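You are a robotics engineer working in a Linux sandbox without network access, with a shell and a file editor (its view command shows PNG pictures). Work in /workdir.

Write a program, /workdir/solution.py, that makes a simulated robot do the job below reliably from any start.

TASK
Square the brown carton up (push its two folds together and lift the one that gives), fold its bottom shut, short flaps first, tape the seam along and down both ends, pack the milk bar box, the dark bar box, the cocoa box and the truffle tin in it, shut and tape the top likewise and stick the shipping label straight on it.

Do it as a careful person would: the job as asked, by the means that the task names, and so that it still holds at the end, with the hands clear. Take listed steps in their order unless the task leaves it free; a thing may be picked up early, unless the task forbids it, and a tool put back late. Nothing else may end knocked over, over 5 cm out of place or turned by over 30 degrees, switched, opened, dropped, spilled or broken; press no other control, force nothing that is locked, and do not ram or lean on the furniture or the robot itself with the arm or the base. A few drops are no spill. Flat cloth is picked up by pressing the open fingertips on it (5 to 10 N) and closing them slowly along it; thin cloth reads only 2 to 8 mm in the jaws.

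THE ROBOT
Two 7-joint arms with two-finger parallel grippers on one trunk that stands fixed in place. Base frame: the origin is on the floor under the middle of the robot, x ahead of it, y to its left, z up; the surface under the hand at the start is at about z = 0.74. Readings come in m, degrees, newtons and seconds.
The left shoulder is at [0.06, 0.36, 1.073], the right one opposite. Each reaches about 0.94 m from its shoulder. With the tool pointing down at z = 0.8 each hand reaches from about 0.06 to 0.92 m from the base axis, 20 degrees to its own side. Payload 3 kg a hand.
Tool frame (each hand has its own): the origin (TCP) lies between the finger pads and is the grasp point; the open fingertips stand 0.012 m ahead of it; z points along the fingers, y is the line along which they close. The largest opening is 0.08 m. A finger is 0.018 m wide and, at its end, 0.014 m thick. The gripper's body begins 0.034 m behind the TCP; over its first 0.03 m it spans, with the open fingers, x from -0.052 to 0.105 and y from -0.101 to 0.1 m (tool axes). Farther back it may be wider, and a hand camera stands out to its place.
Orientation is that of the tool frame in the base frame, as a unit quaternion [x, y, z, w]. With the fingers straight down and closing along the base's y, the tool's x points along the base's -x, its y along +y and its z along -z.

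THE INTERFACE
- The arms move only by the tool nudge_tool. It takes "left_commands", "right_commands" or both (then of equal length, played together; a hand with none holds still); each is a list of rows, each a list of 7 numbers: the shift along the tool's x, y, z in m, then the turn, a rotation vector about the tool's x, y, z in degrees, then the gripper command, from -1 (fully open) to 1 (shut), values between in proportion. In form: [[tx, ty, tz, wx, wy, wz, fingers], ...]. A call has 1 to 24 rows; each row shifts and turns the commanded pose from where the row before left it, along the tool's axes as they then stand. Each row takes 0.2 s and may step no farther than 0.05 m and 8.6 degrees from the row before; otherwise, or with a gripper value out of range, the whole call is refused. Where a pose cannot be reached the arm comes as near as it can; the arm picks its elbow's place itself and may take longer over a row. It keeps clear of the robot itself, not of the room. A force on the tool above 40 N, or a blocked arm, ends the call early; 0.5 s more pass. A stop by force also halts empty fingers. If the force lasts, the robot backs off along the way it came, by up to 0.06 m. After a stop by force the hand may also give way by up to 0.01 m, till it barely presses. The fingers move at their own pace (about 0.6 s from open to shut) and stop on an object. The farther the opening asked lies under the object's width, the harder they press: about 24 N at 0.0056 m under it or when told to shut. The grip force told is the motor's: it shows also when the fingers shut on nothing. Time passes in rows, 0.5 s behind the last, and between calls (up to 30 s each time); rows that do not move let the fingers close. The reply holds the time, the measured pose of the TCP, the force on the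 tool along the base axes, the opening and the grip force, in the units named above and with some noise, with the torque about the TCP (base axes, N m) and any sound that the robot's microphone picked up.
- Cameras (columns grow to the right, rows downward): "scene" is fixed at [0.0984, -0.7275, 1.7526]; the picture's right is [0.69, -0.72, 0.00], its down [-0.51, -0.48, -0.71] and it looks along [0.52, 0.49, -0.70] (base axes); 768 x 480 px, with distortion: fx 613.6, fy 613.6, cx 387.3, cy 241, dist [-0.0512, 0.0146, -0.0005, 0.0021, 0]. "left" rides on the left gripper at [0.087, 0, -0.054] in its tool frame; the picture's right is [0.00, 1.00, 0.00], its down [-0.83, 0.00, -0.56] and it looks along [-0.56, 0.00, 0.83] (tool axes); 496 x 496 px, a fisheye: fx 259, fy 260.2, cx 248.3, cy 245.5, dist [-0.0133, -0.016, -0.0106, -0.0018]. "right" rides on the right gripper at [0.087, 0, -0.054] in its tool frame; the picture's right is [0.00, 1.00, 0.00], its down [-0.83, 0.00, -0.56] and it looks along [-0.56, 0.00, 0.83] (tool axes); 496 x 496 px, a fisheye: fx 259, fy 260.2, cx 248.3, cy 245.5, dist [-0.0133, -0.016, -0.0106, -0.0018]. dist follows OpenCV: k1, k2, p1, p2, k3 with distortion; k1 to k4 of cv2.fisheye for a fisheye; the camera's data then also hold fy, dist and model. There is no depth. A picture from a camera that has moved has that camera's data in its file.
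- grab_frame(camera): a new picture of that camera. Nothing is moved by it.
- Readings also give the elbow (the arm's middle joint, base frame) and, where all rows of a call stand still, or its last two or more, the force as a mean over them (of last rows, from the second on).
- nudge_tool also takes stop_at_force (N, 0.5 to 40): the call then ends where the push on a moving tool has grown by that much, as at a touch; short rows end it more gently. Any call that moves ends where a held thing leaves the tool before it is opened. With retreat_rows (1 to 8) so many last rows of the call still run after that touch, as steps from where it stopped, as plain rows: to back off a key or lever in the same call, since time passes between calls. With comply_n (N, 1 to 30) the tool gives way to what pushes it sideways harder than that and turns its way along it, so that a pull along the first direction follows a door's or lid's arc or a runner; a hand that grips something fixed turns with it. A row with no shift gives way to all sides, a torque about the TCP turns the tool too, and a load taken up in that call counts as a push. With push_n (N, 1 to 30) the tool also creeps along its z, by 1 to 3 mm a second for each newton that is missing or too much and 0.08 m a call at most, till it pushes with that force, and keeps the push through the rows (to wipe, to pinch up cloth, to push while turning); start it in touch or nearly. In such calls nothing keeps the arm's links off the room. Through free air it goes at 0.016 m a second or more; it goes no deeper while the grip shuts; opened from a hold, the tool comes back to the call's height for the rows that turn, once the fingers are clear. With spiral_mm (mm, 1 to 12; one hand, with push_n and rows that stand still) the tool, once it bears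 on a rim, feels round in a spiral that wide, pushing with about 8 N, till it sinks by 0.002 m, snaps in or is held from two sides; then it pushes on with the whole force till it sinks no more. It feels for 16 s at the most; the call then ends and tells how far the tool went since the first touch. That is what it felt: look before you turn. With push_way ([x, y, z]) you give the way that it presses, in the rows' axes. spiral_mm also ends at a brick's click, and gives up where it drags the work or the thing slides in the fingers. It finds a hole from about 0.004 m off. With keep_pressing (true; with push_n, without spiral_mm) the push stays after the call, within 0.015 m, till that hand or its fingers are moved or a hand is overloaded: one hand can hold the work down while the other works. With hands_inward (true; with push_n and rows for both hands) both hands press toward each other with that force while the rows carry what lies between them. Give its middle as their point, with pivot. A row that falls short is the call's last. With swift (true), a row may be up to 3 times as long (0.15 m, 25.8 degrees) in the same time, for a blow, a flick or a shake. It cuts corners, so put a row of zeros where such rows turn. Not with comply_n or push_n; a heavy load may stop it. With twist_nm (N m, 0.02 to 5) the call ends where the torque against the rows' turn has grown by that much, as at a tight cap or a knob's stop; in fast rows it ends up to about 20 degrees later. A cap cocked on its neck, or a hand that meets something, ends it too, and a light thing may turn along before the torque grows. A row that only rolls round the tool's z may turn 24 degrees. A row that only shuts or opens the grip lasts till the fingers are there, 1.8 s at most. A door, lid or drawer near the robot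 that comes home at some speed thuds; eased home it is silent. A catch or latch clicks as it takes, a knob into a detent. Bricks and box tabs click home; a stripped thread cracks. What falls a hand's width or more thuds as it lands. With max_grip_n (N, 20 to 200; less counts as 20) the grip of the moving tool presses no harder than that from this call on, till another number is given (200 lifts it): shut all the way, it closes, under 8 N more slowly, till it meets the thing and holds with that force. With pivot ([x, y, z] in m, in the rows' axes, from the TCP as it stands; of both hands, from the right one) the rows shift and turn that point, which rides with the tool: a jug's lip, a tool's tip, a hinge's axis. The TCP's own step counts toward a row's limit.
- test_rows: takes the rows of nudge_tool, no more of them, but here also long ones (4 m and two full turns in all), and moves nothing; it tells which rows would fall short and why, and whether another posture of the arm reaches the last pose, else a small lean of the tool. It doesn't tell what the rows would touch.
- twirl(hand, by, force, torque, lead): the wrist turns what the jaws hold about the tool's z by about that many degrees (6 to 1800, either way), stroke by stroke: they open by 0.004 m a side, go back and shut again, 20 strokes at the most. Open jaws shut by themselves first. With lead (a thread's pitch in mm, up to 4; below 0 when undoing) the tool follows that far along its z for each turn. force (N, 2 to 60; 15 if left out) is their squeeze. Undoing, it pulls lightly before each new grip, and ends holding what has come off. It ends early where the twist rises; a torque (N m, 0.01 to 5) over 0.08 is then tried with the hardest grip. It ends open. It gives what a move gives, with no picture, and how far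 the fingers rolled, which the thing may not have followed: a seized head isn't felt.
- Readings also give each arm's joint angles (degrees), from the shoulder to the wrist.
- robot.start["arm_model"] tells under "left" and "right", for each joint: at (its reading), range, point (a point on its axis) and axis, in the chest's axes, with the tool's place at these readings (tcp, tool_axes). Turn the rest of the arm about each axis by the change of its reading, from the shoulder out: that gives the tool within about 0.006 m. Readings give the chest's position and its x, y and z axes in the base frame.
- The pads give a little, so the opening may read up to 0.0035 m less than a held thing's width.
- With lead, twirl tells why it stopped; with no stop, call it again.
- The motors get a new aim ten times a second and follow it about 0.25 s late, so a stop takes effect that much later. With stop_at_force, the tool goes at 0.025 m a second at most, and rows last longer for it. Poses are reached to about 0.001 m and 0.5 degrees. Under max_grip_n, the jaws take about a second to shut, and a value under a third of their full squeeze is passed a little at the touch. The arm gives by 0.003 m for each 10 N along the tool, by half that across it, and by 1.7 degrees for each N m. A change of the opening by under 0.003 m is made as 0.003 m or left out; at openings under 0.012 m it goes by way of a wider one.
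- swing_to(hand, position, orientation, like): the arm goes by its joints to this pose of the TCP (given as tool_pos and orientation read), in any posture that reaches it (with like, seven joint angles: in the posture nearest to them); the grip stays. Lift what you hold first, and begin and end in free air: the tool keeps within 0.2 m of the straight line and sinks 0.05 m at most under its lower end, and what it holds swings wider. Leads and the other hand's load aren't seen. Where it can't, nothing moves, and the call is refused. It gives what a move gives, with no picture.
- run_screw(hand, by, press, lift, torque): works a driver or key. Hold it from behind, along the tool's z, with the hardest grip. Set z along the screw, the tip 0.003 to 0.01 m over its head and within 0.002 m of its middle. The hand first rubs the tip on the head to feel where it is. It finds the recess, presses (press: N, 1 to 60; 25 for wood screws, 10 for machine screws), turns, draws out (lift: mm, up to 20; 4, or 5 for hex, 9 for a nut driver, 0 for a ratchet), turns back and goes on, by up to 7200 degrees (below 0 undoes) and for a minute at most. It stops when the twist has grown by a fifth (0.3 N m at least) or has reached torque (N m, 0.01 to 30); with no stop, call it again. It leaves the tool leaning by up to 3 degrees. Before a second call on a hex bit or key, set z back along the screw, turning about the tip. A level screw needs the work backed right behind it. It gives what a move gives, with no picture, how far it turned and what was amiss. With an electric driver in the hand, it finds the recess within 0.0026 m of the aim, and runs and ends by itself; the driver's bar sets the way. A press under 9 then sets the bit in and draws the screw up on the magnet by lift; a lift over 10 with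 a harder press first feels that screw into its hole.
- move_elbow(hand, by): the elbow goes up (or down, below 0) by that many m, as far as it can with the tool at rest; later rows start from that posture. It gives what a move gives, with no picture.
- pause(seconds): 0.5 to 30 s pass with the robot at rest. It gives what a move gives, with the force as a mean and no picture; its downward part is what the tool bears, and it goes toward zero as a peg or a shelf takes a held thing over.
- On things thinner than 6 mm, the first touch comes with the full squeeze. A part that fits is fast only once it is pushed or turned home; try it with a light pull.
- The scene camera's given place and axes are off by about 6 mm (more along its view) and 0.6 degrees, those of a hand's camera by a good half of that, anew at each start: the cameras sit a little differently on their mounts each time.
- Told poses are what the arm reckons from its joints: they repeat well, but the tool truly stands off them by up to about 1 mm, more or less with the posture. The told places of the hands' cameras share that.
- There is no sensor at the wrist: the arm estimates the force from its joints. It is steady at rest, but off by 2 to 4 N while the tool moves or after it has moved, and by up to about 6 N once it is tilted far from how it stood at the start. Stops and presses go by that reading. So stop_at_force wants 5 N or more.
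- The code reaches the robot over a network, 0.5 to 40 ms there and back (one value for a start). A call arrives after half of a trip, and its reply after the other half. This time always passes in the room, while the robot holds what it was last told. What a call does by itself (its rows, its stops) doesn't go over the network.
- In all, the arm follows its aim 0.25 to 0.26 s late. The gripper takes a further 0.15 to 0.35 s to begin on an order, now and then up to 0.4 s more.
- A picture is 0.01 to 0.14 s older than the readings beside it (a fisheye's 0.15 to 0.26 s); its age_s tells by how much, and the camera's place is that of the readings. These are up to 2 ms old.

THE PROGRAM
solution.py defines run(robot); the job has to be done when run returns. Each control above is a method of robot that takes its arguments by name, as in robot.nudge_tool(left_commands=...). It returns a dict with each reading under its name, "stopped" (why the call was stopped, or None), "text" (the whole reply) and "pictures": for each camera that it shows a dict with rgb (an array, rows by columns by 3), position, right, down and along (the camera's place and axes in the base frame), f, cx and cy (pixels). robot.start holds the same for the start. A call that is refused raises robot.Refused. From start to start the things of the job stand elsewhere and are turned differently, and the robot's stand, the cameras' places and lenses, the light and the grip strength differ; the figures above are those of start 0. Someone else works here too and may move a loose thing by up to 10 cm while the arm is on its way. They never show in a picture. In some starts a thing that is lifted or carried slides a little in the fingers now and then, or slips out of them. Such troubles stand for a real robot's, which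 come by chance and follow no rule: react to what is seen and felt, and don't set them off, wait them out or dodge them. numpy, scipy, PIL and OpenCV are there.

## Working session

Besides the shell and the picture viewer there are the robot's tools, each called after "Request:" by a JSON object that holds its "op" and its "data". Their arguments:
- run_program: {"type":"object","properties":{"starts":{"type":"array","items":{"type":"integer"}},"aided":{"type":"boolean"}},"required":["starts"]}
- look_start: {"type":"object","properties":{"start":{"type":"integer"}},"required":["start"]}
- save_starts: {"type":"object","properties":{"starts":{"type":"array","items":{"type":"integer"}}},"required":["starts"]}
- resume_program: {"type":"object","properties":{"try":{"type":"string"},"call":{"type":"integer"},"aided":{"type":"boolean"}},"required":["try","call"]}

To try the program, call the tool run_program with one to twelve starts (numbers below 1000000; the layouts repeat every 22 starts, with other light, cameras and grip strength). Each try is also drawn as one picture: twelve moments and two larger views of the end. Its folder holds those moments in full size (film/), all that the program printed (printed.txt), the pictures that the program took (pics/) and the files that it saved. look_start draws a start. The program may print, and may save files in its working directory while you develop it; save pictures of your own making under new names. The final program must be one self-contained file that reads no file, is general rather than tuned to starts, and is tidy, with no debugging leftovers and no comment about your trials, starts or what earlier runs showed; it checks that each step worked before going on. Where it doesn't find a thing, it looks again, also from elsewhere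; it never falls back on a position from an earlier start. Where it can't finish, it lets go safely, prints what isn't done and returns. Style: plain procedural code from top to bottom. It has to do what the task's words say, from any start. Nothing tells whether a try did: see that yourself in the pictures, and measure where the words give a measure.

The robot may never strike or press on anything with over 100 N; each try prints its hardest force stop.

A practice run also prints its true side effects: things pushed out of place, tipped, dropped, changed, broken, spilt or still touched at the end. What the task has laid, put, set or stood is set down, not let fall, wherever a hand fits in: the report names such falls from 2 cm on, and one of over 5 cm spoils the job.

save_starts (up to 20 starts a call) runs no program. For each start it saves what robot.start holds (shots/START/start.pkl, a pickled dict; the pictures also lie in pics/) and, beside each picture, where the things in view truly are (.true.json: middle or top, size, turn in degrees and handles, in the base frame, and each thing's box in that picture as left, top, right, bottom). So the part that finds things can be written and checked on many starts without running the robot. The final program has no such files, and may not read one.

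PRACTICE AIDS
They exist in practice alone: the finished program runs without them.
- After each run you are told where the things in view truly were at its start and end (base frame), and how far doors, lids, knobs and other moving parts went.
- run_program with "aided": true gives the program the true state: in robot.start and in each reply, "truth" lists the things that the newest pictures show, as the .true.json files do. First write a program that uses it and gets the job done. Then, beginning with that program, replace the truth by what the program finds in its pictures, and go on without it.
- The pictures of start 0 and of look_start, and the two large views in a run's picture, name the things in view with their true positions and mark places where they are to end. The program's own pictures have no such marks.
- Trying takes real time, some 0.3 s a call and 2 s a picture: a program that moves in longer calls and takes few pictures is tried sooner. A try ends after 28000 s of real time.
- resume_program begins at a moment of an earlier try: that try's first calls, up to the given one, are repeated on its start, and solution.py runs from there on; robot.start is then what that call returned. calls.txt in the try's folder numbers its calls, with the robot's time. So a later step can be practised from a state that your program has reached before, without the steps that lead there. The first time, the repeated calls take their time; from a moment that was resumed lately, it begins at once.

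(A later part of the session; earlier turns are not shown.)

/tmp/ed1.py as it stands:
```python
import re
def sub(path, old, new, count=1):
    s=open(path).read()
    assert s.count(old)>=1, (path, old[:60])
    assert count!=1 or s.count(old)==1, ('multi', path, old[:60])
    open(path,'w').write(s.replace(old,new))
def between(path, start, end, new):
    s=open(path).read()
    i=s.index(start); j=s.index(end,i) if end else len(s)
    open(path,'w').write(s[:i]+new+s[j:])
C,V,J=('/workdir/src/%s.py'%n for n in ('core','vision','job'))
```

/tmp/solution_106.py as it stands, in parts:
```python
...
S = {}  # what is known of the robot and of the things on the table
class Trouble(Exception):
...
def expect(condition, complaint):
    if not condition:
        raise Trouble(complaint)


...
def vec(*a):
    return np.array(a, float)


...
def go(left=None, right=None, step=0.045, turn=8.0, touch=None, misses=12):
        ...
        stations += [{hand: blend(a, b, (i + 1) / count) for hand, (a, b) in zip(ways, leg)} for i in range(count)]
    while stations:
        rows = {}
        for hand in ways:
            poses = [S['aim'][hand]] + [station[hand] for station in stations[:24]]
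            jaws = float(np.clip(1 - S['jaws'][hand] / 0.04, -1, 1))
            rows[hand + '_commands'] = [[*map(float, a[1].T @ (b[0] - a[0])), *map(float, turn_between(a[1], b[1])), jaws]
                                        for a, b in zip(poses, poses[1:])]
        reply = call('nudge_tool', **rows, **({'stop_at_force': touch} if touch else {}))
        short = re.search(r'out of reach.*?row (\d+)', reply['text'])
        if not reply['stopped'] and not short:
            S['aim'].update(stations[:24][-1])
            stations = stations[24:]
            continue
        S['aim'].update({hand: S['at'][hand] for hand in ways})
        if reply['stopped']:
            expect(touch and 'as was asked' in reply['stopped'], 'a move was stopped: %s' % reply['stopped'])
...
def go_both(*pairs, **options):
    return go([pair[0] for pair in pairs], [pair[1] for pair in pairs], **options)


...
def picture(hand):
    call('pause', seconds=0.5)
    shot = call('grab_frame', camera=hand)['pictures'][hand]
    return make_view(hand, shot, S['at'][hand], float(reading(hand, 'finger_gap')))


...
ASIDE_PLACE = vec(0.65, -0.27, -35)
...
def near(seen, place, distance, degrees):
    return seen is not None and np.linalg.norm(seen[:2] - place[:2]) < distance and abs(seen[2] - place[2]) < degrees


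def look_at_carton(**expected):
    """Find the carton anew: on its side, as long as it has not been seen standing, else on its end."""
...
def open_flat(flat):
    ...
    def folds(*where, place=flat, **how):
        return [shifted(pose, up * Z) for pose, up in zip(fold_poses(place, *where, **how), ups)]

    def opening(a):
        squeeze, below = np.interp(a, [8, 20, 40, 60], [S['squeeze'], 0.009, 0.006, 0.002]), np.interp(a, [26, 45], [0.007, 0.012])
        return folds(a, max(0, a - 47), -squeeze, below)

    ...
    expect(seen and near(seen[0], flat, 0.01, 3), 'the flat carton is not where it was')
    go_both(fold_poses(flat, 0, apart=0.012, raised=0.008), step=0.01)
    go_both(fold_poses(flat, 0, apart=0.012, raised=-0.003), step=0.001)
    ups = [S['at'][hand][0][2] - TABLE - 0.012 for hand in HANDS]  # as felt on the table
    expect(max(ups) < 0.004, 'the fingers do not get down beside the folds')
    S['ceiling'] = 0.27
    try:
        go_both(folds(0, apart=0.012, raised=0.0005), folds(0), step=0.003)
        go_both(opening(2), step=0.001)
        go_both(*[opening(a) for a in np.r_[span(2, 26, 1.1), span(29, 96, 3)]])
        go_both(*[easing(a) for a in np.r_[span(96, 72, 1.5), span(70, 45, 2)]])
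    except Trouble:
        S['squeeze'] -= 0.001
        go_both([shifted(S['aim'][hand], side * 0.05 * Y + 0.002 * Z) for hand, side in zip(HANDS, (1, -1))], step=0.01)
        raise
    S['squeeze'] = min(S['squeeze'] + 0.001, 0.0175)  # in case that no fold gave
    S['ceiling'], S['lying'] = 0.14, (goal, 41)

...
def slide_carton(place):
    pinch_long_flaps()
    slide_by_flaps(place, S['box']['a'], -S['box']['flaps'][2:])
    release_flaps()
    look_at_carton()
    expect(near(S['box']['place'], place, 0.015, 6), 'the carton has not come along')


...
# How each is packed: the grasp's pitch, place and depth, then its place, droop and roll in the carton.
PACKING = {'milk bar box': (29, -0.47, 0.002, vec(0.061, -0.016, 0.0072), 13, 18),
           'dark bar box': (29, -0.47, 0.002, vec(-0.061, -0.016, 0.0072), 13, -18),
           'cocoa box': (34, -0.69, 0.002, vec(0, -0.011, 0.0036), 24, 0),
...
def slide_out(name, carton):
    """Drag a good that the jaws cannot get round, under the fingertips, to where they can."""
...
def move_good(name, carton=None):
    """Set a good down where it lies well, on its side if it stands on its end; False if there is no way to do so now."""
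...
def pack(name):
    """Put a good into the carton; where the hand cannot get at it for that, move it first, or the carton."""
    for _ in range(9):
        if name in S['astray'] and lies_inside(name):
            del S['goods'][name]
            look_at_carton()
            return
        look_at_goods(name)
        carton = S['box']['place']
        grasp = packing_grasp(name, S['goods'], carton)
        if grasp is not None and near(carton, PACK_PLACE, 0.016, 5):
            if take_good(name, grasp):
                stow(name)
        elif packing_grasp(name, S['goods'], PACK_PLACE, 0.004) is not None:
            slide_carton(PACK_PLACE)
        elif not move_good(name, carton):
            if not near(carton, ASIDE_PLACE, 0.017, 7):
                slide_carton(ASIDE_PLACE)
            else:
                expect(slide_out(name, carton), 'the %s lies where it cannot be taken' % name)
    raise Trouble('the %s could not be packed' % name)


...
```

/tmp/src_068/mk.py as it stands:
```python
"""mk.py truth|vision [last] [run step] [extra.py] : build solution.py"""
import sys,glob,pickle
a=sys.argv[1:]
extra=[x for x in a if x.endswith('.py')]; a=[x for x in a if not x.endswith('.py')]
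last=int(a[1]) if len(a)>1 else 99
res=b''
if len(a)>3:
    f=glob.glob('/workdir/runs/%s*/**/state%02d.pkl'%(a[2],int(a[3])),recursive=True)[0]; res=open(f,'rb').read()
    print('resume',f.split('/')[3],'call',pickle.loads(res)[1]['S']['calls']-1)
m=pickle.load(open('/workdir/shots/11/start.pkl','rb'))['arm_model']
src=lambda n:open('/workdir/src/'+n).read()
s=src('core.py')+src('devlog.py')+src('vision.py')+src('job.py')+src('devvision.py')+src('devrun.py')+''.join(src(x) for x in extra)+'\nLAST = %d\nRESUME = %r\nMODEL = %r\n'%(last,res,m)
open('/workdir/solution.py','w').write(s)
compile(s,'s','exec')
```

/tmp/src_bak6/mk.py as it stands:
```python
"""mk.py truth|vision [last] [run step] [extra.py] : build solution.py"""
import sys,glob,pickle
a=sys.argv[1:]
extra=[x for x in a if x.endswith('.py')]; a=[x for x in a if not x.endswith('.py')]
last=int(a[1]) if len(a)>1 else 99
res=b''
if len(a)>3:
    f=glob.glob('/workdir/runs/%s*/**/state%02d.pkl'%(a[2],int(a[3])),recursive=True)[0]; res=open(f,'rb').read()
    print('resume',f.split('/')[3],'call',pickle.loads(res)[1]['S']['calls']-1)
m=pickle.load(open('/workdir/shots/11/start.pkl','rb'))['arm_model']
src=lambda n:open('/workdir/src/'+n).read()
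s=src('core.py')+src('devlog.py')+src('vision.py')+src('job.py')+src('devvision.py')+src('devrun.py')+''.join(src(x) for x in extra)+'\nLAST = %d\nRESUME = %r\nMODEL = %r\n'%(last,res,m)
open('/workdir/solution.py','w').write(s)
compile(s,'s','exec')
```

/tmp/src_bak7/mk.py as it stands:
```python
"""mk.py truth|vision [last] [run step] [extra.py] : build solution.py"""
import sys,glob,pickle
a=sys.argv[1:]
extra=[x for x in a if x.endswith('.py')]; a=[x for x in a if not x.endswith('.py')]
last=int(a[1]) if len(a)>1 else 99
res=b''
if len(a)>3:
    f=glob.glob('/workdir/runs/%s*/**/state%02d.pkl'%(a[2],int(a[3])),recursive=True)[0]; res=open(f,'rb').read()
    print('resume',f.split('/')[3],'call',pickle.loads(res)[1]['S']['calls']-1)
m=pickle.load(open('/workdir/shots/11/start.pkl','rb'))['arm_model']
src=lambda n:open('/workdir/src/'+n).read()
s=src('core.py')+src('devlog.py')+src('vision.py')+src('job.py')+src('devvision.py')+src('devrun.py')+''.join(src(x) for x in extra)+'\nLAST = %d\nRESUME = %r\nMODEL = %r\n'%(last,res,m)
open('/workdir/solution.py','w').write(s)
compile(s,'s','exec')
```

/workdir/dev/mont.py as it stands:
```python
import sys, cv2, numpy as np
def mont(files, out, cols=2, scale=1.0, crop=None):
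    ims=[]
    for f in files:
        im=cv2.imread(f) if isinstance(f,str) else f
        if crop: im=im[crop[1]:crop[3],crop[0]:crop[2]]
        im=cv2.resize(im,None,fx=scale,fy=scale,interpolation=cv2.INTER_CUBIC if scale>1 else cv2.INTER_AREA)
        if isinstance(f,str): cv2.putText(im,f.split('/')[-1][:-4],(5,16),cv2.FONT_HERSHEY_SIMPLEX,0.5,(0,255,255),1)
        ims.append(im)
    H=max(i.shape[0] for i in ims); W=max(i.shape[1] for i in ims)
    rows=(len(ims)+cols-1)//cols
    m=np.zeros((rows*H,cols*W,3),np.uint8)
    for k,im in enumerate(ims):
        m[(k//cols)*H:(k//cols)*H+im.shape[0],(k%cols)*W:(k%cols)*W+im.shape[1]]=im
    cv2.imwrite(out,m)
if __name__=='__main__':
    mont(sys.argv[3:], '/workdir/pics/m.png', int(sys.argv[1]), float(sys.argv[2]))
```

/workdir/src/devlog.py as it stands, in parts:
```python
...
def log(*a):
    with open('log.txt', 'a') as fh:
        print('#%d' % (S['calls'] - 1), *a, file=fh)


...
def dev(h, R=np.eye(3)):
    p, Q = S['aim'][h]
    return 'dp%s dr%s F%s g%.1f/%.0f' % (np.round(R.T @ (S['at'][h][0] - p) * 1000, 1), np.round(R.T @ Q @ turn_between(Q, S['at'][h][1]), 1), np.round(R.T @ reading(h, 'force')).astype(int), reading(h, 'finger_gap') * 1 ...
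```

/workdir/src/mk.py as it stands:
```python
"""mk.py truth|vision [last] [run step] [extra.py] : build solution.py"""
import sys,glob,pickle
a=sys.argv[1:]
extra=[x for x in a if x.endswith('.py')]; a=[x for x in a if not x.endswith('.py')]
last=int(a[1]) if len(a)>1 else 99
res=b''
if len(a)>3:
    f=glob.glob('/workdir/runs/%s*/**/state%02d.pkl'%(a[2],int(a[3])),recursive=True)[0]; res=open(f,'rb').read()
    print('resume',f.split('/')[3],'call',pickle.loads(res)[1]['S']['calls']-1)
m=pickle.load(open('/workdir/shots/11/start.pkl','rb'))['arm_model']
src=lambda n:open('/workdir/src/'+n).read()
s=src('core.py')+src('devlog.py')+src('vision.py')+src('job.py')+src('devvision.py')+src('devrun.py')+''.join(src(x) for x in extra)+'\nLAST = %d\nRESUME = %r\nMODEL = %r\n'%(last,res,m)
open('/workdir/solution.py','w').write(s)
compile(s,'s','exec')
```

View /workdir/pics/m.png

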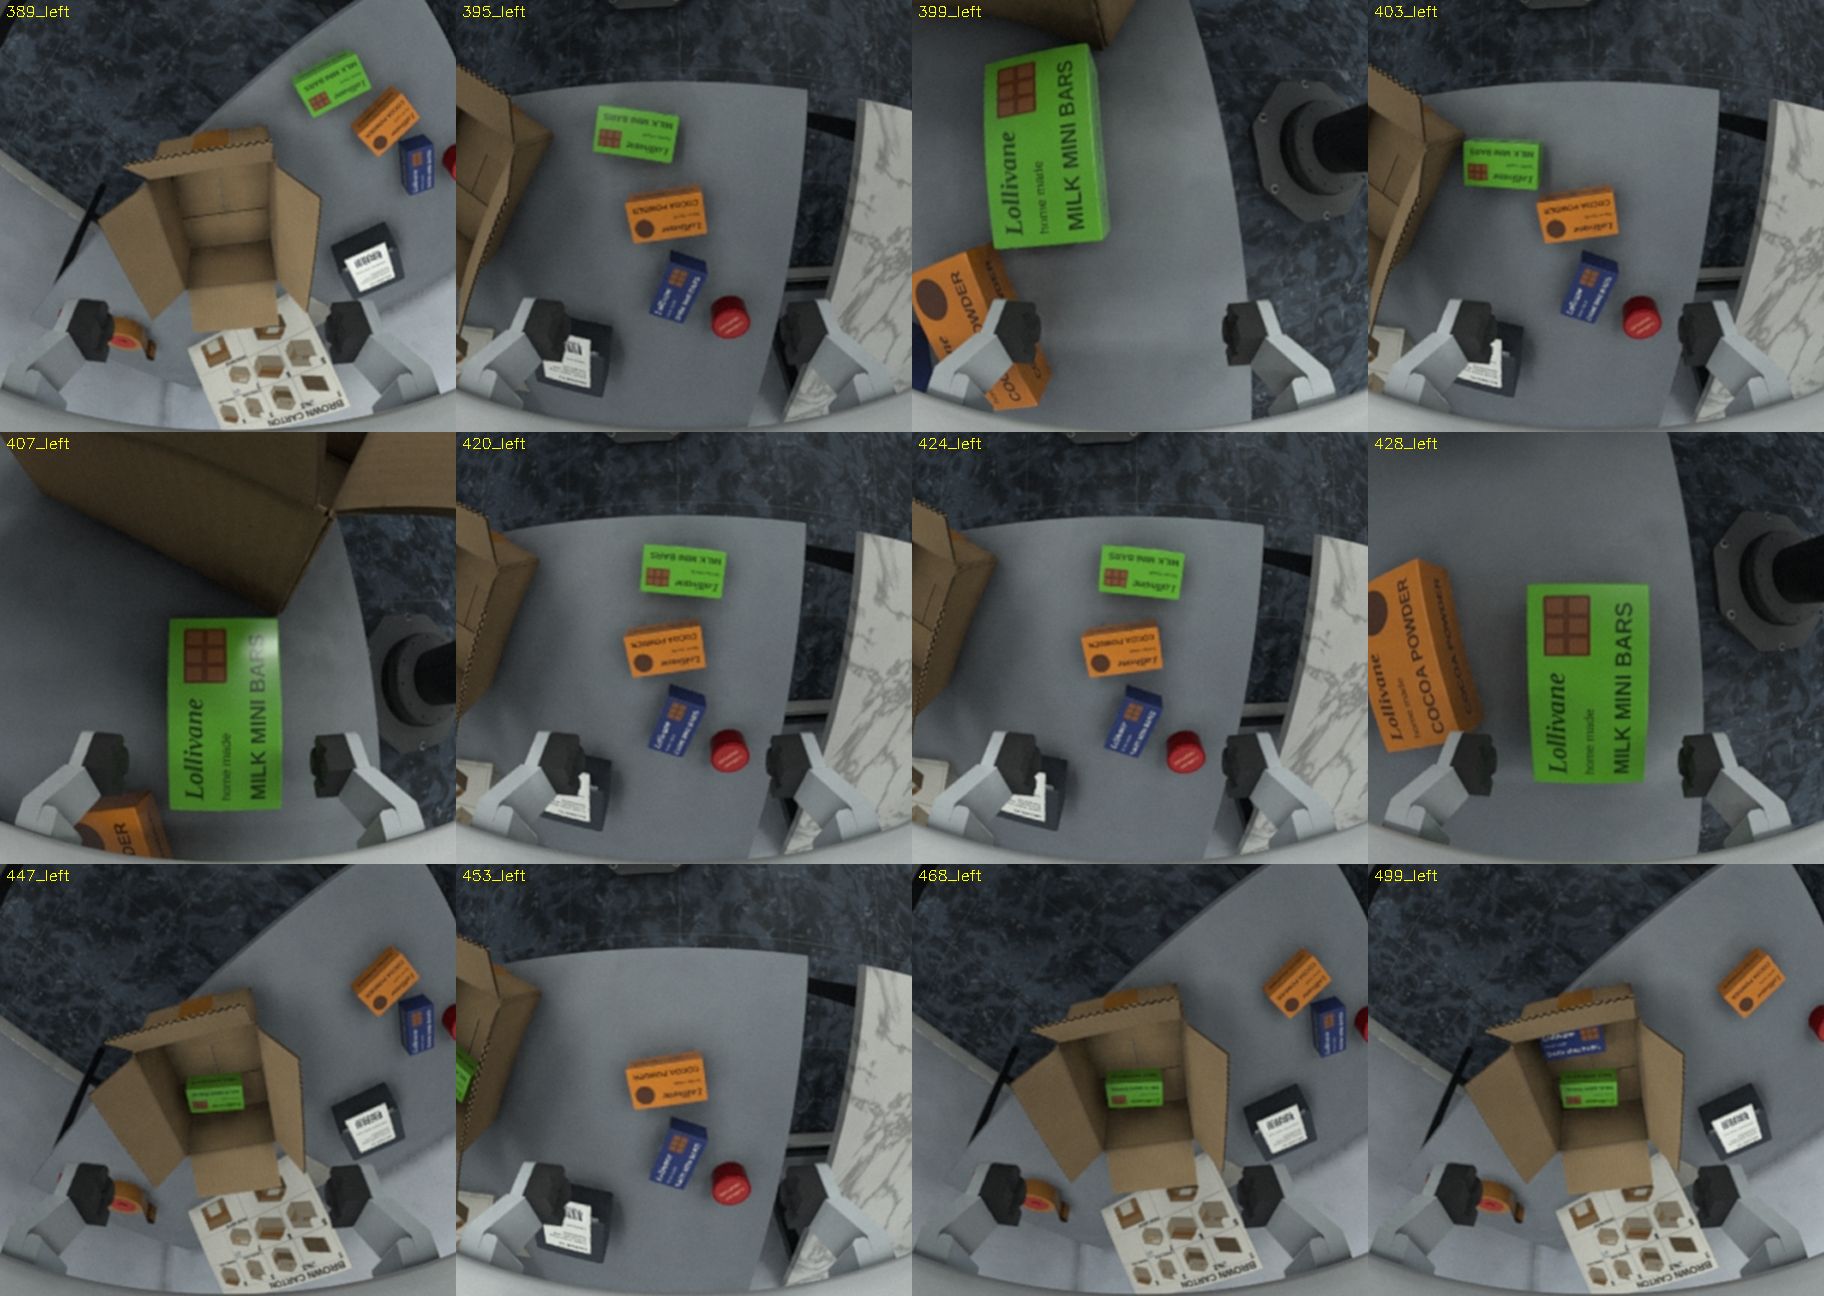

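```bash
cd /workdir/runs/106_start94/pics; ls | grep png | awk -F_ '$1>480 && $1<610' | tr '\n' ' '; python3 - <<'EOF'
import sys,glob; sys.path.insert(0,'/workdir/dev')
from mont import mont
fs=[f for f in sorted(glob.glob('*_left.png')) if 480<int(f[:3])<580]
mont(fs[:12],'/workdir/pics/m.png',6,1.0,(95,95,405,405))
EOF
```

```text
487_left.png 489_right.png 493_left.png 497_left.png 511_left.png 517_left.png 519_right.png 523_left.png 527_left.png 541_left.png 547_left.png 549_right.png 553_left.png 558_left.png 573_left.png 579_left.png 581_right.png 585_left.png 589_left.png 607_left.png 
```

View /workdir/pics/m.png

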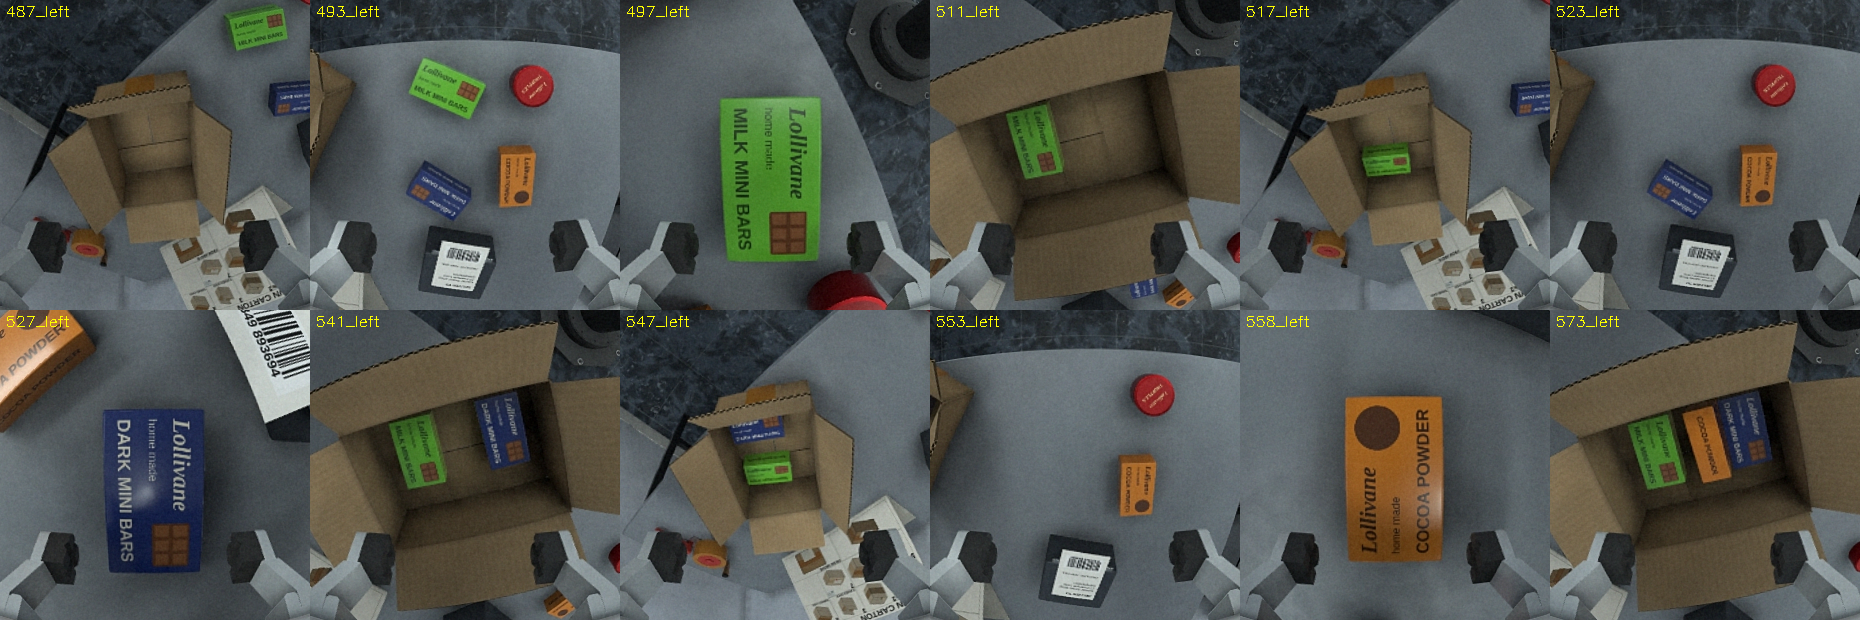

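```bash
cd /workdir; sed -n 95,135p runs/106_start97/calls.txt | tr '\n' ';' | sed 's/nudge_tool/n/g; s/grab_frame/G/g; s/ s / /g'
cat > /tmp/e201.py <<'EOF'
import sys; sys.path.insert(0,'/tmp')
from ed1 import *
sub(J,"vec(0.061, -0.016, 0.0072), 13, 18)","vec(0.066, -0.016, 0.0072), 13, 20)")
sub(J,"vec(-0.061, -0.016, 0.0072), 13, -18)","vec(-0.066, -0.016, 0.0072), 13, -20)")
sub(J,'''        elif not move_good(name, carton):
            if not near(carton, ASIDE_PLACE, 0.017, 7):
                slide_carton(ASIDE_PLACE)
            else:
                expect(slide_out(name, carton), 'the %s lies where it cannot be taken' % name)
''','''        elif move_good(name, carton):
            look_at_carton()
        elif not near(carton, ASIDE_PLACE, 0.017, 7):
            slide_carton(ASIDE_PLACE)
        else:
            expect(slide_out(name, carton), 'the %s lies where it cannot be taken' % name)
            look_at_carton()
''')
sub(J,'''        go_both(opening(2), step=0.001)
''','''        for by in (0.007, 0.010, 0.013): go_both(folds(2, 0, -by, 0.007), step=0.001); log('squeeze', by, dev('left'), dev('right'))  # DEV
        go_both(opening(2), step=0.001)
        log('squeeze', S['squeeze'], dev('left'), dev('right'))  # DEV
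''')
EOF
python3 /tmp/e201.py; python3 src/mk.py vision 3
```

```text
95 123.0 n;96 126.2 n;97 127.1 n;98 128.4 n;99 131.4 n;100 133.8 n;101 134.8 pause;102 134.8 G;103 135.9 pause;104 135.9 G;105 138.5 n;106 140.2 n;107 141.1 n;108 142.2 pause;109 142.2 G;110 143.2 pause;111 143.2 G;112 145.0 n;113 147.7 n;114 149.6 n;115 153.4 n;116 156.4 n;117 158.1 n;118 159.4 n;119 160.3 n;120 161.7 n;121 162.6 n;122 164.3 n;123 165.1 n;124 165.8 n;125 167.5 n;126 169.7 n;127 170.7 pause;128 170.7 G;129 171.7 pause;130 171.7 G;131 174.3 n;132 176.6 n;133 178.3 n;134 179.3 pause;135 179.3 G;
```

Request:
{"op": "run_program", "data": {"starts": [97,108,90,78], "aided": true}}

```text
start 97: the program ran to its end; ended at 270 s after 191 calls; force stops 1, the hardest at 40 N; side effects: none; picture: runs/108_start97/film.png
truly, at the start (base frame, m): brown carton middle [0.709, -0.14, 0.742], turned -67.0 degrees; milk bar box middle [0.669, 0.102, 0.758], turned -146.0 degrees; brown carton inside top [0.668, -0.158, 0.818], turned -67.0 degrees; dark bar box middle [0.808, 0.071, 0.758], turned 86.0 degrees; cocoa box middle [0.743, 0.303, 0.758], turned 69.0 degrees; truffle tin middle [0.748, 0.207, 0.758], turned 90.0 degrees; shipping label middle [0.925, 0.176, 0.815], turned -101.0 degrees; brown carton left bottom flap middle [0.618, -0.141, 0.748], turned to 0.0 degrees (shut 90.0, open 0.0); brown carton front bottom flap middle [0.628, -0.175, 0.742], turned to 0.0 degrees (shut 90.0, open 0.0); brown carton left wall middle [0.696, -0.108, 0.748], turned to 2.0 degrees (shut 90.0, open 0.0); brown carton back bottom flap middle [0.685, -0.313, 0.751], turned to 0.0 degrees (shut 90.0, open 0.0); label feeder middle [0.95, 0.171, 0.777], turned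 -101.0 degrees; brown carton left top flap middle [0.774, -0.075, 0.748], turned to 0.0 degrees (shut 90.0, open 0.0); brown carton right bottom flap middle [0.703, -0.344, 0.744], turned to -0.0 degrees (shut 90.0, open 0.0); brown carton back wall middle [0.767, -0.279, 0.751], turned to 178.0 degrees (shut 90.0, open 0.0); brown carton front top flap middle [0.791, -0.106, 0.742], turned to 0.0 degrees (shut 90.0, open 0.0)
truly, at the end (base frame, m): brown carton middle [0.593, -0.23, 0.866], turned -45.0 degrees; milk bar box middle [0.669, 0.102, 0.758], turned -146.0 degrees; dark bar box middle [0.793, 0.084, 0.758], turned 56.0 degrees; cocoa box middle [0.743, 0.303, 0.758], turned 69.0 degrees; truffle tin middle [0.748, 0.207, 0.758], turned 90.0 degrees; shipping label middle [0.925, 0.176, 0.815], turned -101.0 degrees; brown carton left bottom flap middle [0.592, -0.146, 0.951], turned to 0.0 degrees (shut 90.0, open 0.0); brown carton front bottom flap middle [0.593, -0.23, 0.955], turned to 0.1 degrees (shut 90.0, open 0.0); brown carton left wall middle [0.592, -0.146, 0.866], turned to 47.1 degrees (shut 90.0, open 0.0); brown carton right bottom flap middle [0.747, -0.306, 0.951], turned to -0.0 degrees (shut 90.0, open 0.0); brown carton back bottom flap middle [0.746, -0.222, 0.955], turned to -0.2 degrees (shut 90.0, open 0.0); brown carton right wall middle [0.747, -0.306, 0.866], turned to 47.1 degrees (shut 90.0, open 0.0); brown carton back wall middle [0.745, -0.222, 0.866], turned to 132.9 degrees (shut 90.0, open 0.0); brown carton left top flap middle [0.592, -0.146, 0.782], turned to -0.1 degrees (shut 90.0, open 0.0); brown carton front top flap middle [0.593, -0.229, 0.778], turned to 1.3 degrees (shut 90.0, open 0.0); brown carton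 right top flap middle [0.747, -0.306, 0.782], turned to 0.2 degrees (shut 90.0, open 0.0)
truly, parts that move: brown carton left bottom flap turns from 90 (shut) to 0 (open) degrees: 0 at the start, 0 to 0 on the way, 0 at the end; brown carton front bottom flap turns from 90 (shut) to 0 (open) degrees: 0 at the start, 0 to 0.1 on the way, 0.1 at the end; brown carton left wall turns from 90 (shut) to 0 (open) degrees: 2 at the start, 2 to 96.5 on the way, 47.1 at the end; brown carton back bottom flap turns from 90 (shut) to 0 (open) degrees: 0 at the start, -7.2 to 0 on the way, -0.2 at the end; brown carton left top flap turns from 90 (shut) to 0 (open) degrees: 0 at the start, -0.1 to 0 on the way, -0.1 at the end; brown carton right bottom flap turns from 90 (shut) to 0 (open) degrees: -0 at the start, -0 to -0 on the way, -0 at the end; brown carton back wall turns from 90 (shut) to 0 (open) degrees: 178 at the start, 83.5 to 178 on the way, 132.9 at the end; brown carton front top flap turns from 90 (shut) to 0 (open) degrees: 0 at the start, 0 to 1.8 on the way, 1.3 at the end
make_room: a move was stopped: stopped in row 2 (left hand): the held thing left the tool; the commanded pose is now the measured one
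erect: a move was stopped: stopped in row 3 (left hand): the force on the tool passed its limit at 40 N (the readings are from after the stop); the commanded pose is now the measured one
The carton is packed, taped and labelled.

start 108: the program ran to its end; ended at 240 s after 156 calls; force stops 0; side effects: none; picture: runs/108_start108/film.png
truly, at the start (base frame, m): brown carton middle [0.702, -0.209, 0.742], turned -99.0 degrees; milk bar box middle [0.655, 0.274, 0.758], turned -174.0 degrees; brown carton inside top [0.658, -0.202, 0.818], turned -99.0 degrees; dark bar box middle [0.67, 0.136, 0.758], turned 54.0 degrees; cocoa box middle [0.809, 0.252, 0.758], turned 133.0 degrees; truffle tin middle [0.666, 0.011, 0.758], turned 23.0 degrees; shipping label middle [0.77, 0.013, 0.815], turned -87.0 degrees; brown carton left bottom flap middle [0.623, -0.161, 0.748], turned to 0.0 degrees (shut 90.0, open 0.0); brown carton front bottom flap middle [0.614, -0.195, 0.742], turned to 0.0 degrees (shut 90.0, open 0.0); brown carton left wall middle [0.707, -0.175, 0.748], turned to 2.0 degrees (shut 90.0, open 0.0); brown carton back bottom flap middle [0.59, -0.343, 0.751], turned to 0.0 degrees (shut 90.0, open 0.0); brown carton back wall middle [0.677, -0.357, 0.751], turned to 178.0 degrees (shut 90.0, open 0.0); brown carton left top flap middle [0.791, -0.188, 0.748], turned to 0.0 degrees (shut 90.0, open 0.0); brown carton right bottom flap middle [0.588, -0.378, 0.744], turned to -0.0 degrees (shut 90.0, open 0.0); brown carton front top flap middle [0.789, -0.224, 0.742], turned to 0.0 degrees (shut 90.0, open 0.0); brown carton right wall middle [0.672, -0.392, 0.744], turned to 2.0 degrees (shut 90.0, open 0.0)
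truly, at the end (base frame, m): brown carton middle [0.595, -0.233, 0.866], turned -45.0 degrees; milk bar box middle [0.655, 0.274, 0.758], turned -174.0 degrees; dark bar box middle [0.67, 0.136, 0.758], turned 54.0 degrees; cocoa box middle [0.813, 0.261, 0.758], turned 102.0 degrees; truffle tin middle [0.611, 0.064, 0.758], turned 25.0 degrees; shipping label middle [0.77, 0.013, 0.815], turned -87.0 degrees; brown carton left bottom flap middle [0.594, -0.148, 0.951], turned to 0.0 degrees (shut 90.0, open 0.0); brown carton front bottom flap middle [0.595, -0.233, 0.955], turned to 0.1 degrees (shut 90.0, open 0.0); brown carton left wall middle [0.594, -0.148, 0.866], turned to 47.4 degrees (shut 90.0, open 0.0); brown carton right bottom flap middle [0.749, -0.308, 0.951], turned to -0.0 degrees (shut 90.0, open 0.0); brown carton back bottom flap middle [0.747, -0.224, 0.955], turned to 0.3 degrees (shut 90.0, open 0.0); brown carton right wall middle [0.749, -0.308, 0.866], turned to 47.4 degrees (shut 90.0, open 0.0); brown carton back wall middle [0.748, -0.224, 0.866], turned to 132.6 degrees (shut 90.0, open 0.0); brown carton left top flap middle [0.594, -0.148, 0.782], turned to -0.1 degrees (shut 90.0, open 0.0); brown carton front top flap middle [0.596, -0.232, 0.778], turned to 1.3 degrees (shut 90.0, open 0.0); brown carton right top flap middle [0.749, -0.308, 0.782], turned to 0.3 degrees (shut 90.0, open 0.0)
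truly, parts that move: brown carton left bottom flap turns from 90 (shut) to 0 (open) degrees: 0 at the start, 0 to 0 on the way, 0 at the end; brown carton front bottom flap turns from 90 (shut) to 0 (open) degrees: 0 at the start, 0 to 0.1 on the way, 0.1 at the end; brown carton left wall turns from 90 (shut) to 0 (open) degrees: 2 at the start, 2 to 94.7 on the way, 47.4 at the end; brown carton back bottom flap turns from 90 (shut) to 0 (open) degrees: 0 at the start, -7.9 to 0.3 on the way, 0.3 at the end; brown carton back wall turns from 90 (shut) to 0 (open) degrees: 178 at the start, 85.4 to 178 on the way, 132.6 at the end; brown carton left top flap turns from 90 (shut) to 0 (open) degrees: 0 at the start, -0.1 to 0 on the way, -0.1 at the end; brown carton right bottom flap turns from 90 (shut) to 0 (open) degrees: -0 at the start, -0 to -0 on the way, -0 at the end; brown carton front top flap turns from 90 (shut) to 0 (open) degrees: 0 at the start, 0 to 1.8 on the way, 1.3 at the end
The carton is packed, taped and labelled.

start 90: the program ran to its end; ended at 185 s after 118 calls; force stops 0; side effects: none; picture: runs/108_start90/film.png
truly, at the start (base frame, m): brown carton middle [0.699, -0.081, 0.742], turned -69.0 degrees; milk bar box middle [0.671, 0.136, 0.758], turned 91.0 degrees; brown carton inside top [0.657, -0.097, 0.818], turned -69.0 degrees; dark bar box middle [0.771, 0.092, 0.758], turned 7.0 degrees; cocoa box middle [0.789, 0.193, 0.758], turned 140.0 degrees; truffle tin middle [0.657, 0.298, 0.758], turned 135.0 degrees; shipping label middle [0.915, 0.199, 0.815], turned -74.0 degrees; brown carton front bottom flap middle [0.616, -0.113, 0.742], turned to 0.0 degrees (shut 90.0, open 0.0); brown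 carton back bottom flap middle [0.67, -0.253, 0.751], turned to 0.0 degrees (shut 90.0, open 0.0); brown carton left bottom flap middle [0.607, -0.079, 0.748], turned to 0.0 degrees (shut 90.0, open 0.0); brown carton right bottom flap middle [0.686, -0.284, 0.744], turned to -0.0 degrees (shut 90.0, open 0.0); brown carton back wall middle [0.753, -0.221, 0.751], turned to 178.0 degrees (shut 90.0, open 0.0); brown carton left wall middle [0.686, -0.048, 0.748], turned to 2.0 degrees (shut 90.0, open 0.0); brown carton right wall middle [0.766, -0.254, 0.744], turned to 2.0 degrees (shut 90.0, open 0.0); brown carton left top flap middle [0.765, -0.018, 0.748], turned to 0.0 degrees (shut 90.0, open 0.0); brown carton front top flap middle [0.782, -0.049, 0.742], turned to 0.0 degrees (shut 90.0, open 0.0)
truly, at the end (base frame, m): brown carton middle [0.595, -0.232, 0.866], turned -45.0 degrees; milk bar box middle [0.671, 0.136, 0.758], turned 91.0 degrees; brown carton inside top [0.649, -0.177, 0.911], turned -45.0 degrees; dark bar box middle [0.771, 0.092, 0.758], turned 7.0 degrees; cocoa box middle [0.789, 0.193, 0.758], turned 140.0 degrees; truffle tin middle [0.657, 0.298, 0.758], turned 135.0 degrees; shipping label middle [0.915, 0.199, 0.815], turned -74.0 degrees; brown carton left bottom flap middle [0.593, -0.148, 0.951], turned to 0.0 degrees (shut 90.0, open 0.0); brown carton front bottom flap middle [0.595, -0.232, 0.955], turned to 0.1 degrees (shut 90.0, open 0.0); brown carton left wall middle [0.593, -0.148, 0.866], turned to 47.1 degrees (shut 90.0, open 0.0); brown carton right bottom flap middle [0.749, -0.307, 0.951], turned to 0.0 degrees (shut 90.0, open 0.0); brown carton back bottom flap middle [0.747, -0.223, 0.955], turned to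 0.1 degrees (shut 90.0, open 0.0); brown carton right wall middle [0.749, -0.307, 0.866], turned to 47.1 degrees (shut 90.0, open 0.0); brown carton back wall middle [0.747, -0.223, 0.866], turned to 132.9 degrees (shut 90.0, open 0.0); brown carton left top flap middle [0.593, -0.148, 0.782], turned to -0.0 degrees (shut 90.0, open 0.0); brown carton front top flap middle [0.595, -0.231, 0.778], turned to 1.4 degrees (shut 90.0, open 0.0)
truly, parts that move: brown carton front bottom flap turns from 90 (shut) to 0 (open) degrees: 0 at the start, 0 to 0.1 on the way, 0.1 at the end; brown carton back bottom flap turns from 90 (shut) to 0 (open) degrees: 0 at the start, -8.2 to 0.2 on the way, 0.1 at the end; brown carton left bottom flap turns from 90 (shut) to 0 (open) degrees: 0 at the start, 0 to 0 on the way, 0 at the end; brown carton right bottom flap turns from 90 (shut) to 0 (open) degrees: -0 at the start, -0 to -0 on the way, 0 at the end; brown carton back wall turns from 90 (shut) to 0 (open) degrees: 178 at the start, 83.8 to 178 on the way, 132.9 at the end; brown carton left wall turns from 90 (shut) to 0 (open) degrees: 2 at the start, 2 to 96.2 on the way, 47.1 at the end; brown carton right wall turns from 90 (shut) to 0 (open) degrees: 2 at the start, 2 to 96.2 on the way, 47.1 at the end; brown carton left top flap turns from 90 (shut) to 0 (open) degrees: 0 at the start, 0 to 0 on the way, -0 at the end
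The carton is packed, taped and labelled.

start 78: the program ran to its end; ended at 177 s after 118 calls; force stops 0; side effects: none; picture: runs/108_start78/film.png
truly, at the start (base frame, m): brown carton middle [0.732, -0.157, 0.742], turned -94.0 degrees; milk bar box middle [0.641, 0.049, 0.758], turned 100.0 degrees; brown carton inside top [0.687, -0.154, 0.818], turned -94.0 degrees; dark bar box middle [0.76, 0.071, 0.758], turned 165.0 degrees; cocoa box middle [0.837, 0.226, 0.758], turned -38.0 degrees; truffle tin middle [0.71, 0.228, 0.758], turned -72.0 degrees; shipping label middle [0.88, 0.1, 0.815], turned -90.0 degrees; brown carton left bottom flap middle [0.65, -0.116, 0.748], turned to 0.0 degrees (shut 90.0, open 0.0); brown carton front bottom flap middle [0.643, -0.15, 0.742], turned to 0.0 degrees (shut 90.0, open 0.0); brown carton back bottom flap middle [0.632, -0.3, 0.751], turned to 0.0 degrees (shut 90.0, open 0.0); brown carton left wall middle [0.734, -0.122, 0.748], turned to 2.0 degrees (shut 90.0, open 0.0); brown carton right bottom flap middle [0.634, -0.335, 0.744], turned to -0.0 degrees (shut 90.0, open 0.0); brown carton back wall middle [0.721, -0.306, 0.751], turned to 178.0 degrees (shut 90.0, open 0.0); brown carton right wall middle [0.718, -0.342, 0.744], turned to 2.0 degrees (shut 90.0, open 0.0); brown carton left top flap middle [0.819, -0.128, 0.748], turned to 0.0 degrees (shut 90.0, open 0.0)
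truly, at the end (base frame, m): brown carton middle [0.593, -0.233, 0.866], turned -45.0 degrees; milk bar box middle [0.641, 0.049, 0.758], turned 100.0 degrees; dark bar box middle [0.76, 0.071, 0.758], turned 165.0 degrees; cocoa box middle [0.837, 0.226, 0.758], turned -38.0 degrees; truffle tin middle [0.71, 0.228, 0.758], turned -72.0 degrees; shipping label middle [0.88, 0.1, 0.815], turned -90.0 degrees; brown carton left bottom flap middle [0.591, -0.148, 0.951], turned to 0.0 degrees (shut 90.0, open 0.0); brown carton front bottom flap middle [0.593, -0.233, 0.955], turned to 0.1 degrees (shut 90.0, open 0.0); brown carton left wall middle [0.591, -0.148, 0.866], turned to 47.9 degrees (shut 90.0, open 0.0); brown carton right bottom flap middle [0.747, -0.307, 0.951], turned to -0.0 degrees (shut 90.0, open 0.0); brown carton back bottom flap middle [0.746, -0.222, 0.955], turned to -0.0 degrees (shut 90.0, open 0.0); brown carton right wall middle [0.747, -0.307, 0.866], turned to 47.9 degrees (shut 90.0, open 0.0); brown carton back wall middle [0.746, -0.222, 0.866], turned to 132.1 degrees (shut 90.0, open 0.0); brown carton left top flap middle [0.591, -0.148, 0.782], turned to -0.1 degrees (shut 90.0, open 0.0); brown carton front top flap middle [0.594, -0.232, 0.778], turned to 1.4 degrees (shut 90.0, open 0.0); brown carton right top flap middle [0.747, -0.307, 0.782], turned to 0.2 degrees (shut 90.0, open 0.0)
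truly, parts that move: brown carton left bottom flap turns from 90 (shut) to 0 (open) degrees: 0 at the start, 0 to 0 on the way, 0 at the end; brown carton front bottom flap turns from 90 (shut) to 0 (open) degrees: 0 at the start, 0 to 0.1 on the way, 0.1 at the end; brown carton back bottom flap turns from 90 (shut) to 0 (open) degrees: 0 at the start, -8.4 to 0 on the way, -0 at the end; brown carton left wall turns from 90 (shut) to 0 (open) degrees: 2 at the start, 2 to 96.3 on the way, 47.9 at the end; brown carton right bottom flap turns from 90 (shut) to 0 (open) degrees: -0 at the start, -0 to -0 on the way, -0 at the end; brown carton back wall turns from 90 (shut) to 0 (open) degrees: 178 at the start, 83.7 to 178 on the way, 132.1 at the end; brown carton right wall turns from 90 (shut) to 0 (open) degrees: 2 at the start, 2 to 96.3 on the way, 47.9 at the end; brown carton left top flap turns from 90 (shut) to 0 (open) degrees: 0 at the start, -0.1 to 0 on the way, -0.1 at the end
The carton is packed, taped and labelled.
```

```bash
cd /workdir; grep  "squeeze\|felt\|TROUBLE" runs/108_*/log.txt | sed 's/runs.108_//; s/.log.txt//; s/g[0-9.]*\/[0-9]*//g' | cut -c1-200
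```

```text
start108:#122 felt [0.6 0.5] dp[0.4 0.2 2.6] dr[ 0.2  0.  -0.1] F[1 1 5]  dp[ 0.7 -0.5  2.5] dr[ 0.2  0.  -0.4] F[-1  1  8] 
start108:#124 squeeze 0.007 dp[2.2 5.9 0. ] dr[ 0.7 -0.2 -0.2] F[-1 14  2]  dp[-0.3 -7.  -0. ] dr[-0.2 -0.2 -0.4] F[  1 -13   0] 
start108:#125 squeeze 0.01 dp[2.7 8.3 0. ] dr[ 0.9 -0.2 -0.4] F[-2 21  5]  dp[ -0.4 -10.2   0.8] dr[-0.3 -0.2 -0.6] F[  2 -19   0] 
start108:#126 squeeze 0.013 dp[ 3.9 10.8 -0.2] dr[ 1.1 -0.2 -0.7] F[-4 28  8]  dp[ -0.9 -13.7   1.1] dr[-0.5 -0.2 -0.7] F[  2 -26   0] 
start108:#127 squeeze 0.0155 dp[ 4.2 13.2 -0.2] dr[ 1.3 -0.1 -0.7] F[-5 33  9]  dp[ -0.9 -16.1   2. ] dr[-0.6 -0.3 -0.9] F[  2 -32   0] 
start78:#84 felt [0.  0.9] dp[ 1.  -0.2  2. ] dr[-0.2 -0.   0.1] F[0 0 7]  dp[-0.2 -0.4  2.9] dr[-0.2 -0.1 -0.1] F[-2  0  5] 
start78:#86 squeeze 0.007 dp[ 1.9  5.3 -0.1] dr[ 0.5  0.2 -0.3] F[-2 15  5]  dp[-0.1 -7.7  1.1] dr[-0.6 -0.  -0.4] F[ -1 -14   0] 
start78:#87 squeeze 0.01 dp[ 3.1  8.6 -0.8] dr[ 0.6  0.  -0.3] F[-1 20  4]  dp[ -0.1 -10.5   1.4] dr[-0.6 -0.  -0.3] F[  0 -20   0] 
start78:#88 squeeze 0.013 dp[ 3.9 11.4 -0.8] dr[ 0.8  0.  -0.3] F[-2 26  5]  dp[ -0.3 -13.9   1.9] dr[-0.9 -0.1 -0.3] F[  0 -27   0] 
start78:#89 squeeze 0.0155 dp[ 4.5 13.8 -0.8] dr[ 1.   0.1 -0.4] F[-2 30  6]  dp[ -0.6 -16.6   1.9] dr[-1.  -0.1 -0.4] F[  1 -32   1] 
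start90:#84 felt [0.2 0.1] dp[0.1 0.1 2.2] dr[ 0.  -0.2  0.1] F[-2  0  4]  dp[0.1 1.  2.1] dr[ 0.1  0.1 -0.4] F[ 0 -1  5] 
start90:#86 squeeze 0.007 dp[0.2 5.6 0.7] dr[ 0.4  0.4 -0.4] F[-4 12  4]  dp[ 0.3 -6.9  0.5] dr[-0.2 -0.1 -0.4] F[  4 -16   0] 
start90:#87 squeeze 0.01 dp[-0.1  8.2  0.7] dr[ 0.6  0.4 -0.4] F[-8 18  6]  dp[  0.6 -10.3   1.6] dr[-0.3 -0.2 -0.4] F[  5 -20   0] 
start90:#88 squeeze 0.013 dp[ 0.6 10.2  0.7] dr[ 0.8  0.5 -0.7] F[-11  25   7]  dp[  1.  -14.3   3. ] dr[-0.6 -0.2 -0.8] F[  8 -27   1] 
start90:#89 squeeze 0.0155 dp[ 0.5 12.1  0.7] dr[ 1.1  0.6 -0.8] F[-12  30   9]  dp[  1.4 -17.1   3.9] dr[-0.8 -0.3 -0.8] F[  8 -32   1] 
start97:#40 TROUBLE expect:23 < go:189 < go_one:200 < take_good:1743 < move_good:1757 < <genexpr>:1798 < make_room:1798 < attempt:1982 a move was stopped: stopped in row 2 (left hand): the held thing 
start97:#128 felt [0.  0.5] dp[0.2 0.2 2. ] dr[ 0.3 -0.5  0.3] F[0 2 4]  dp[0.3 0.1 2.5] dr[ 0.  -0.  -0.2] F[ 0 -1  3] 
start97:#130 squeeze 0.007 dp[-0.1  5.5 -0.9] dr[ 0.8 -0.2 -0.1] F[-6 15  1]  dp[ 0.5 -7.1  1.6] dr[-0.3 -0.2 -0.2] F[  3 -14  -1] 
start97:#131 squeeze 0.01 dp[-0.7  8.  -0.9] dr[ 1.2 -0.2 -0.2] F[-11  22   4]  dp[  1.3 -11.    2.2] dr[-0.5 -0.3 -0.2] F[  4 -21   0] 
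start97:#132 squeeze 0.013 dp[-1.4 10.1 -0.7] dr[ 1.5 -0.2 -0.3] F[-15  28   7]  dp[  1.4 -14.3   2.9] dr[-0.8 -0.4 -0.4] F[  6 -26   0] 
start97:#134 TROUBLE expect:23 < go:189 < go_both:204 < open_flat:942 < erect:1001 < attempt:1982 a move was stopped: stopped in row 3 (left hand): the force on the tool passed its limit at 40 N (the 
start97:#157 felt [0.4 0.7] dp[0.3 0.9 2.4] dr[ 0.  -0.2  0. ] F[-2  2  7]  dp[ 1.  -0.1  2.7] dr[-0.   0.   0.2] F[0 0 4] 
start97:#159 squeeze 0.007 dp[ 0.9  5.8 -0.9] dr[ 0.6  0.1 -0.1] F[-3 15  4]  dp[ 1.7 -7.4  1.1] dr[-0.4 -0.4  0. ] F[  4 -14  -1] 
start97:#160 squeeze 0.01 dp[ 1.7  8.5 -0.9] dr[ 0.7  0.2 -0.1] F[-4 21  5]  dp[  1.4 -10.7   2.9] dr[-0.6 -0.4 -0.1] F[  6 -20   0] 
start97:#161 squeeze 0.013 dp[ 2.7 10.8 -0.7] dr[ 0.9  0.2 -0.1] F[-6 26  6]  dp[  2.1 -14.3   3.1] dr[-0.7 -0.5 -0.2] F[  7 -27   0] 
start97:#162 squeeze 0.014499999999999999 dp[ 3.1 12.1 -0.8] dr[ 0.9  0.3 -0.2] F[-6 31  7]  dp[  2.4 -16.    3.3] dr[-0.8 -0.5 -0.2] F[  8 -29   0] 
```

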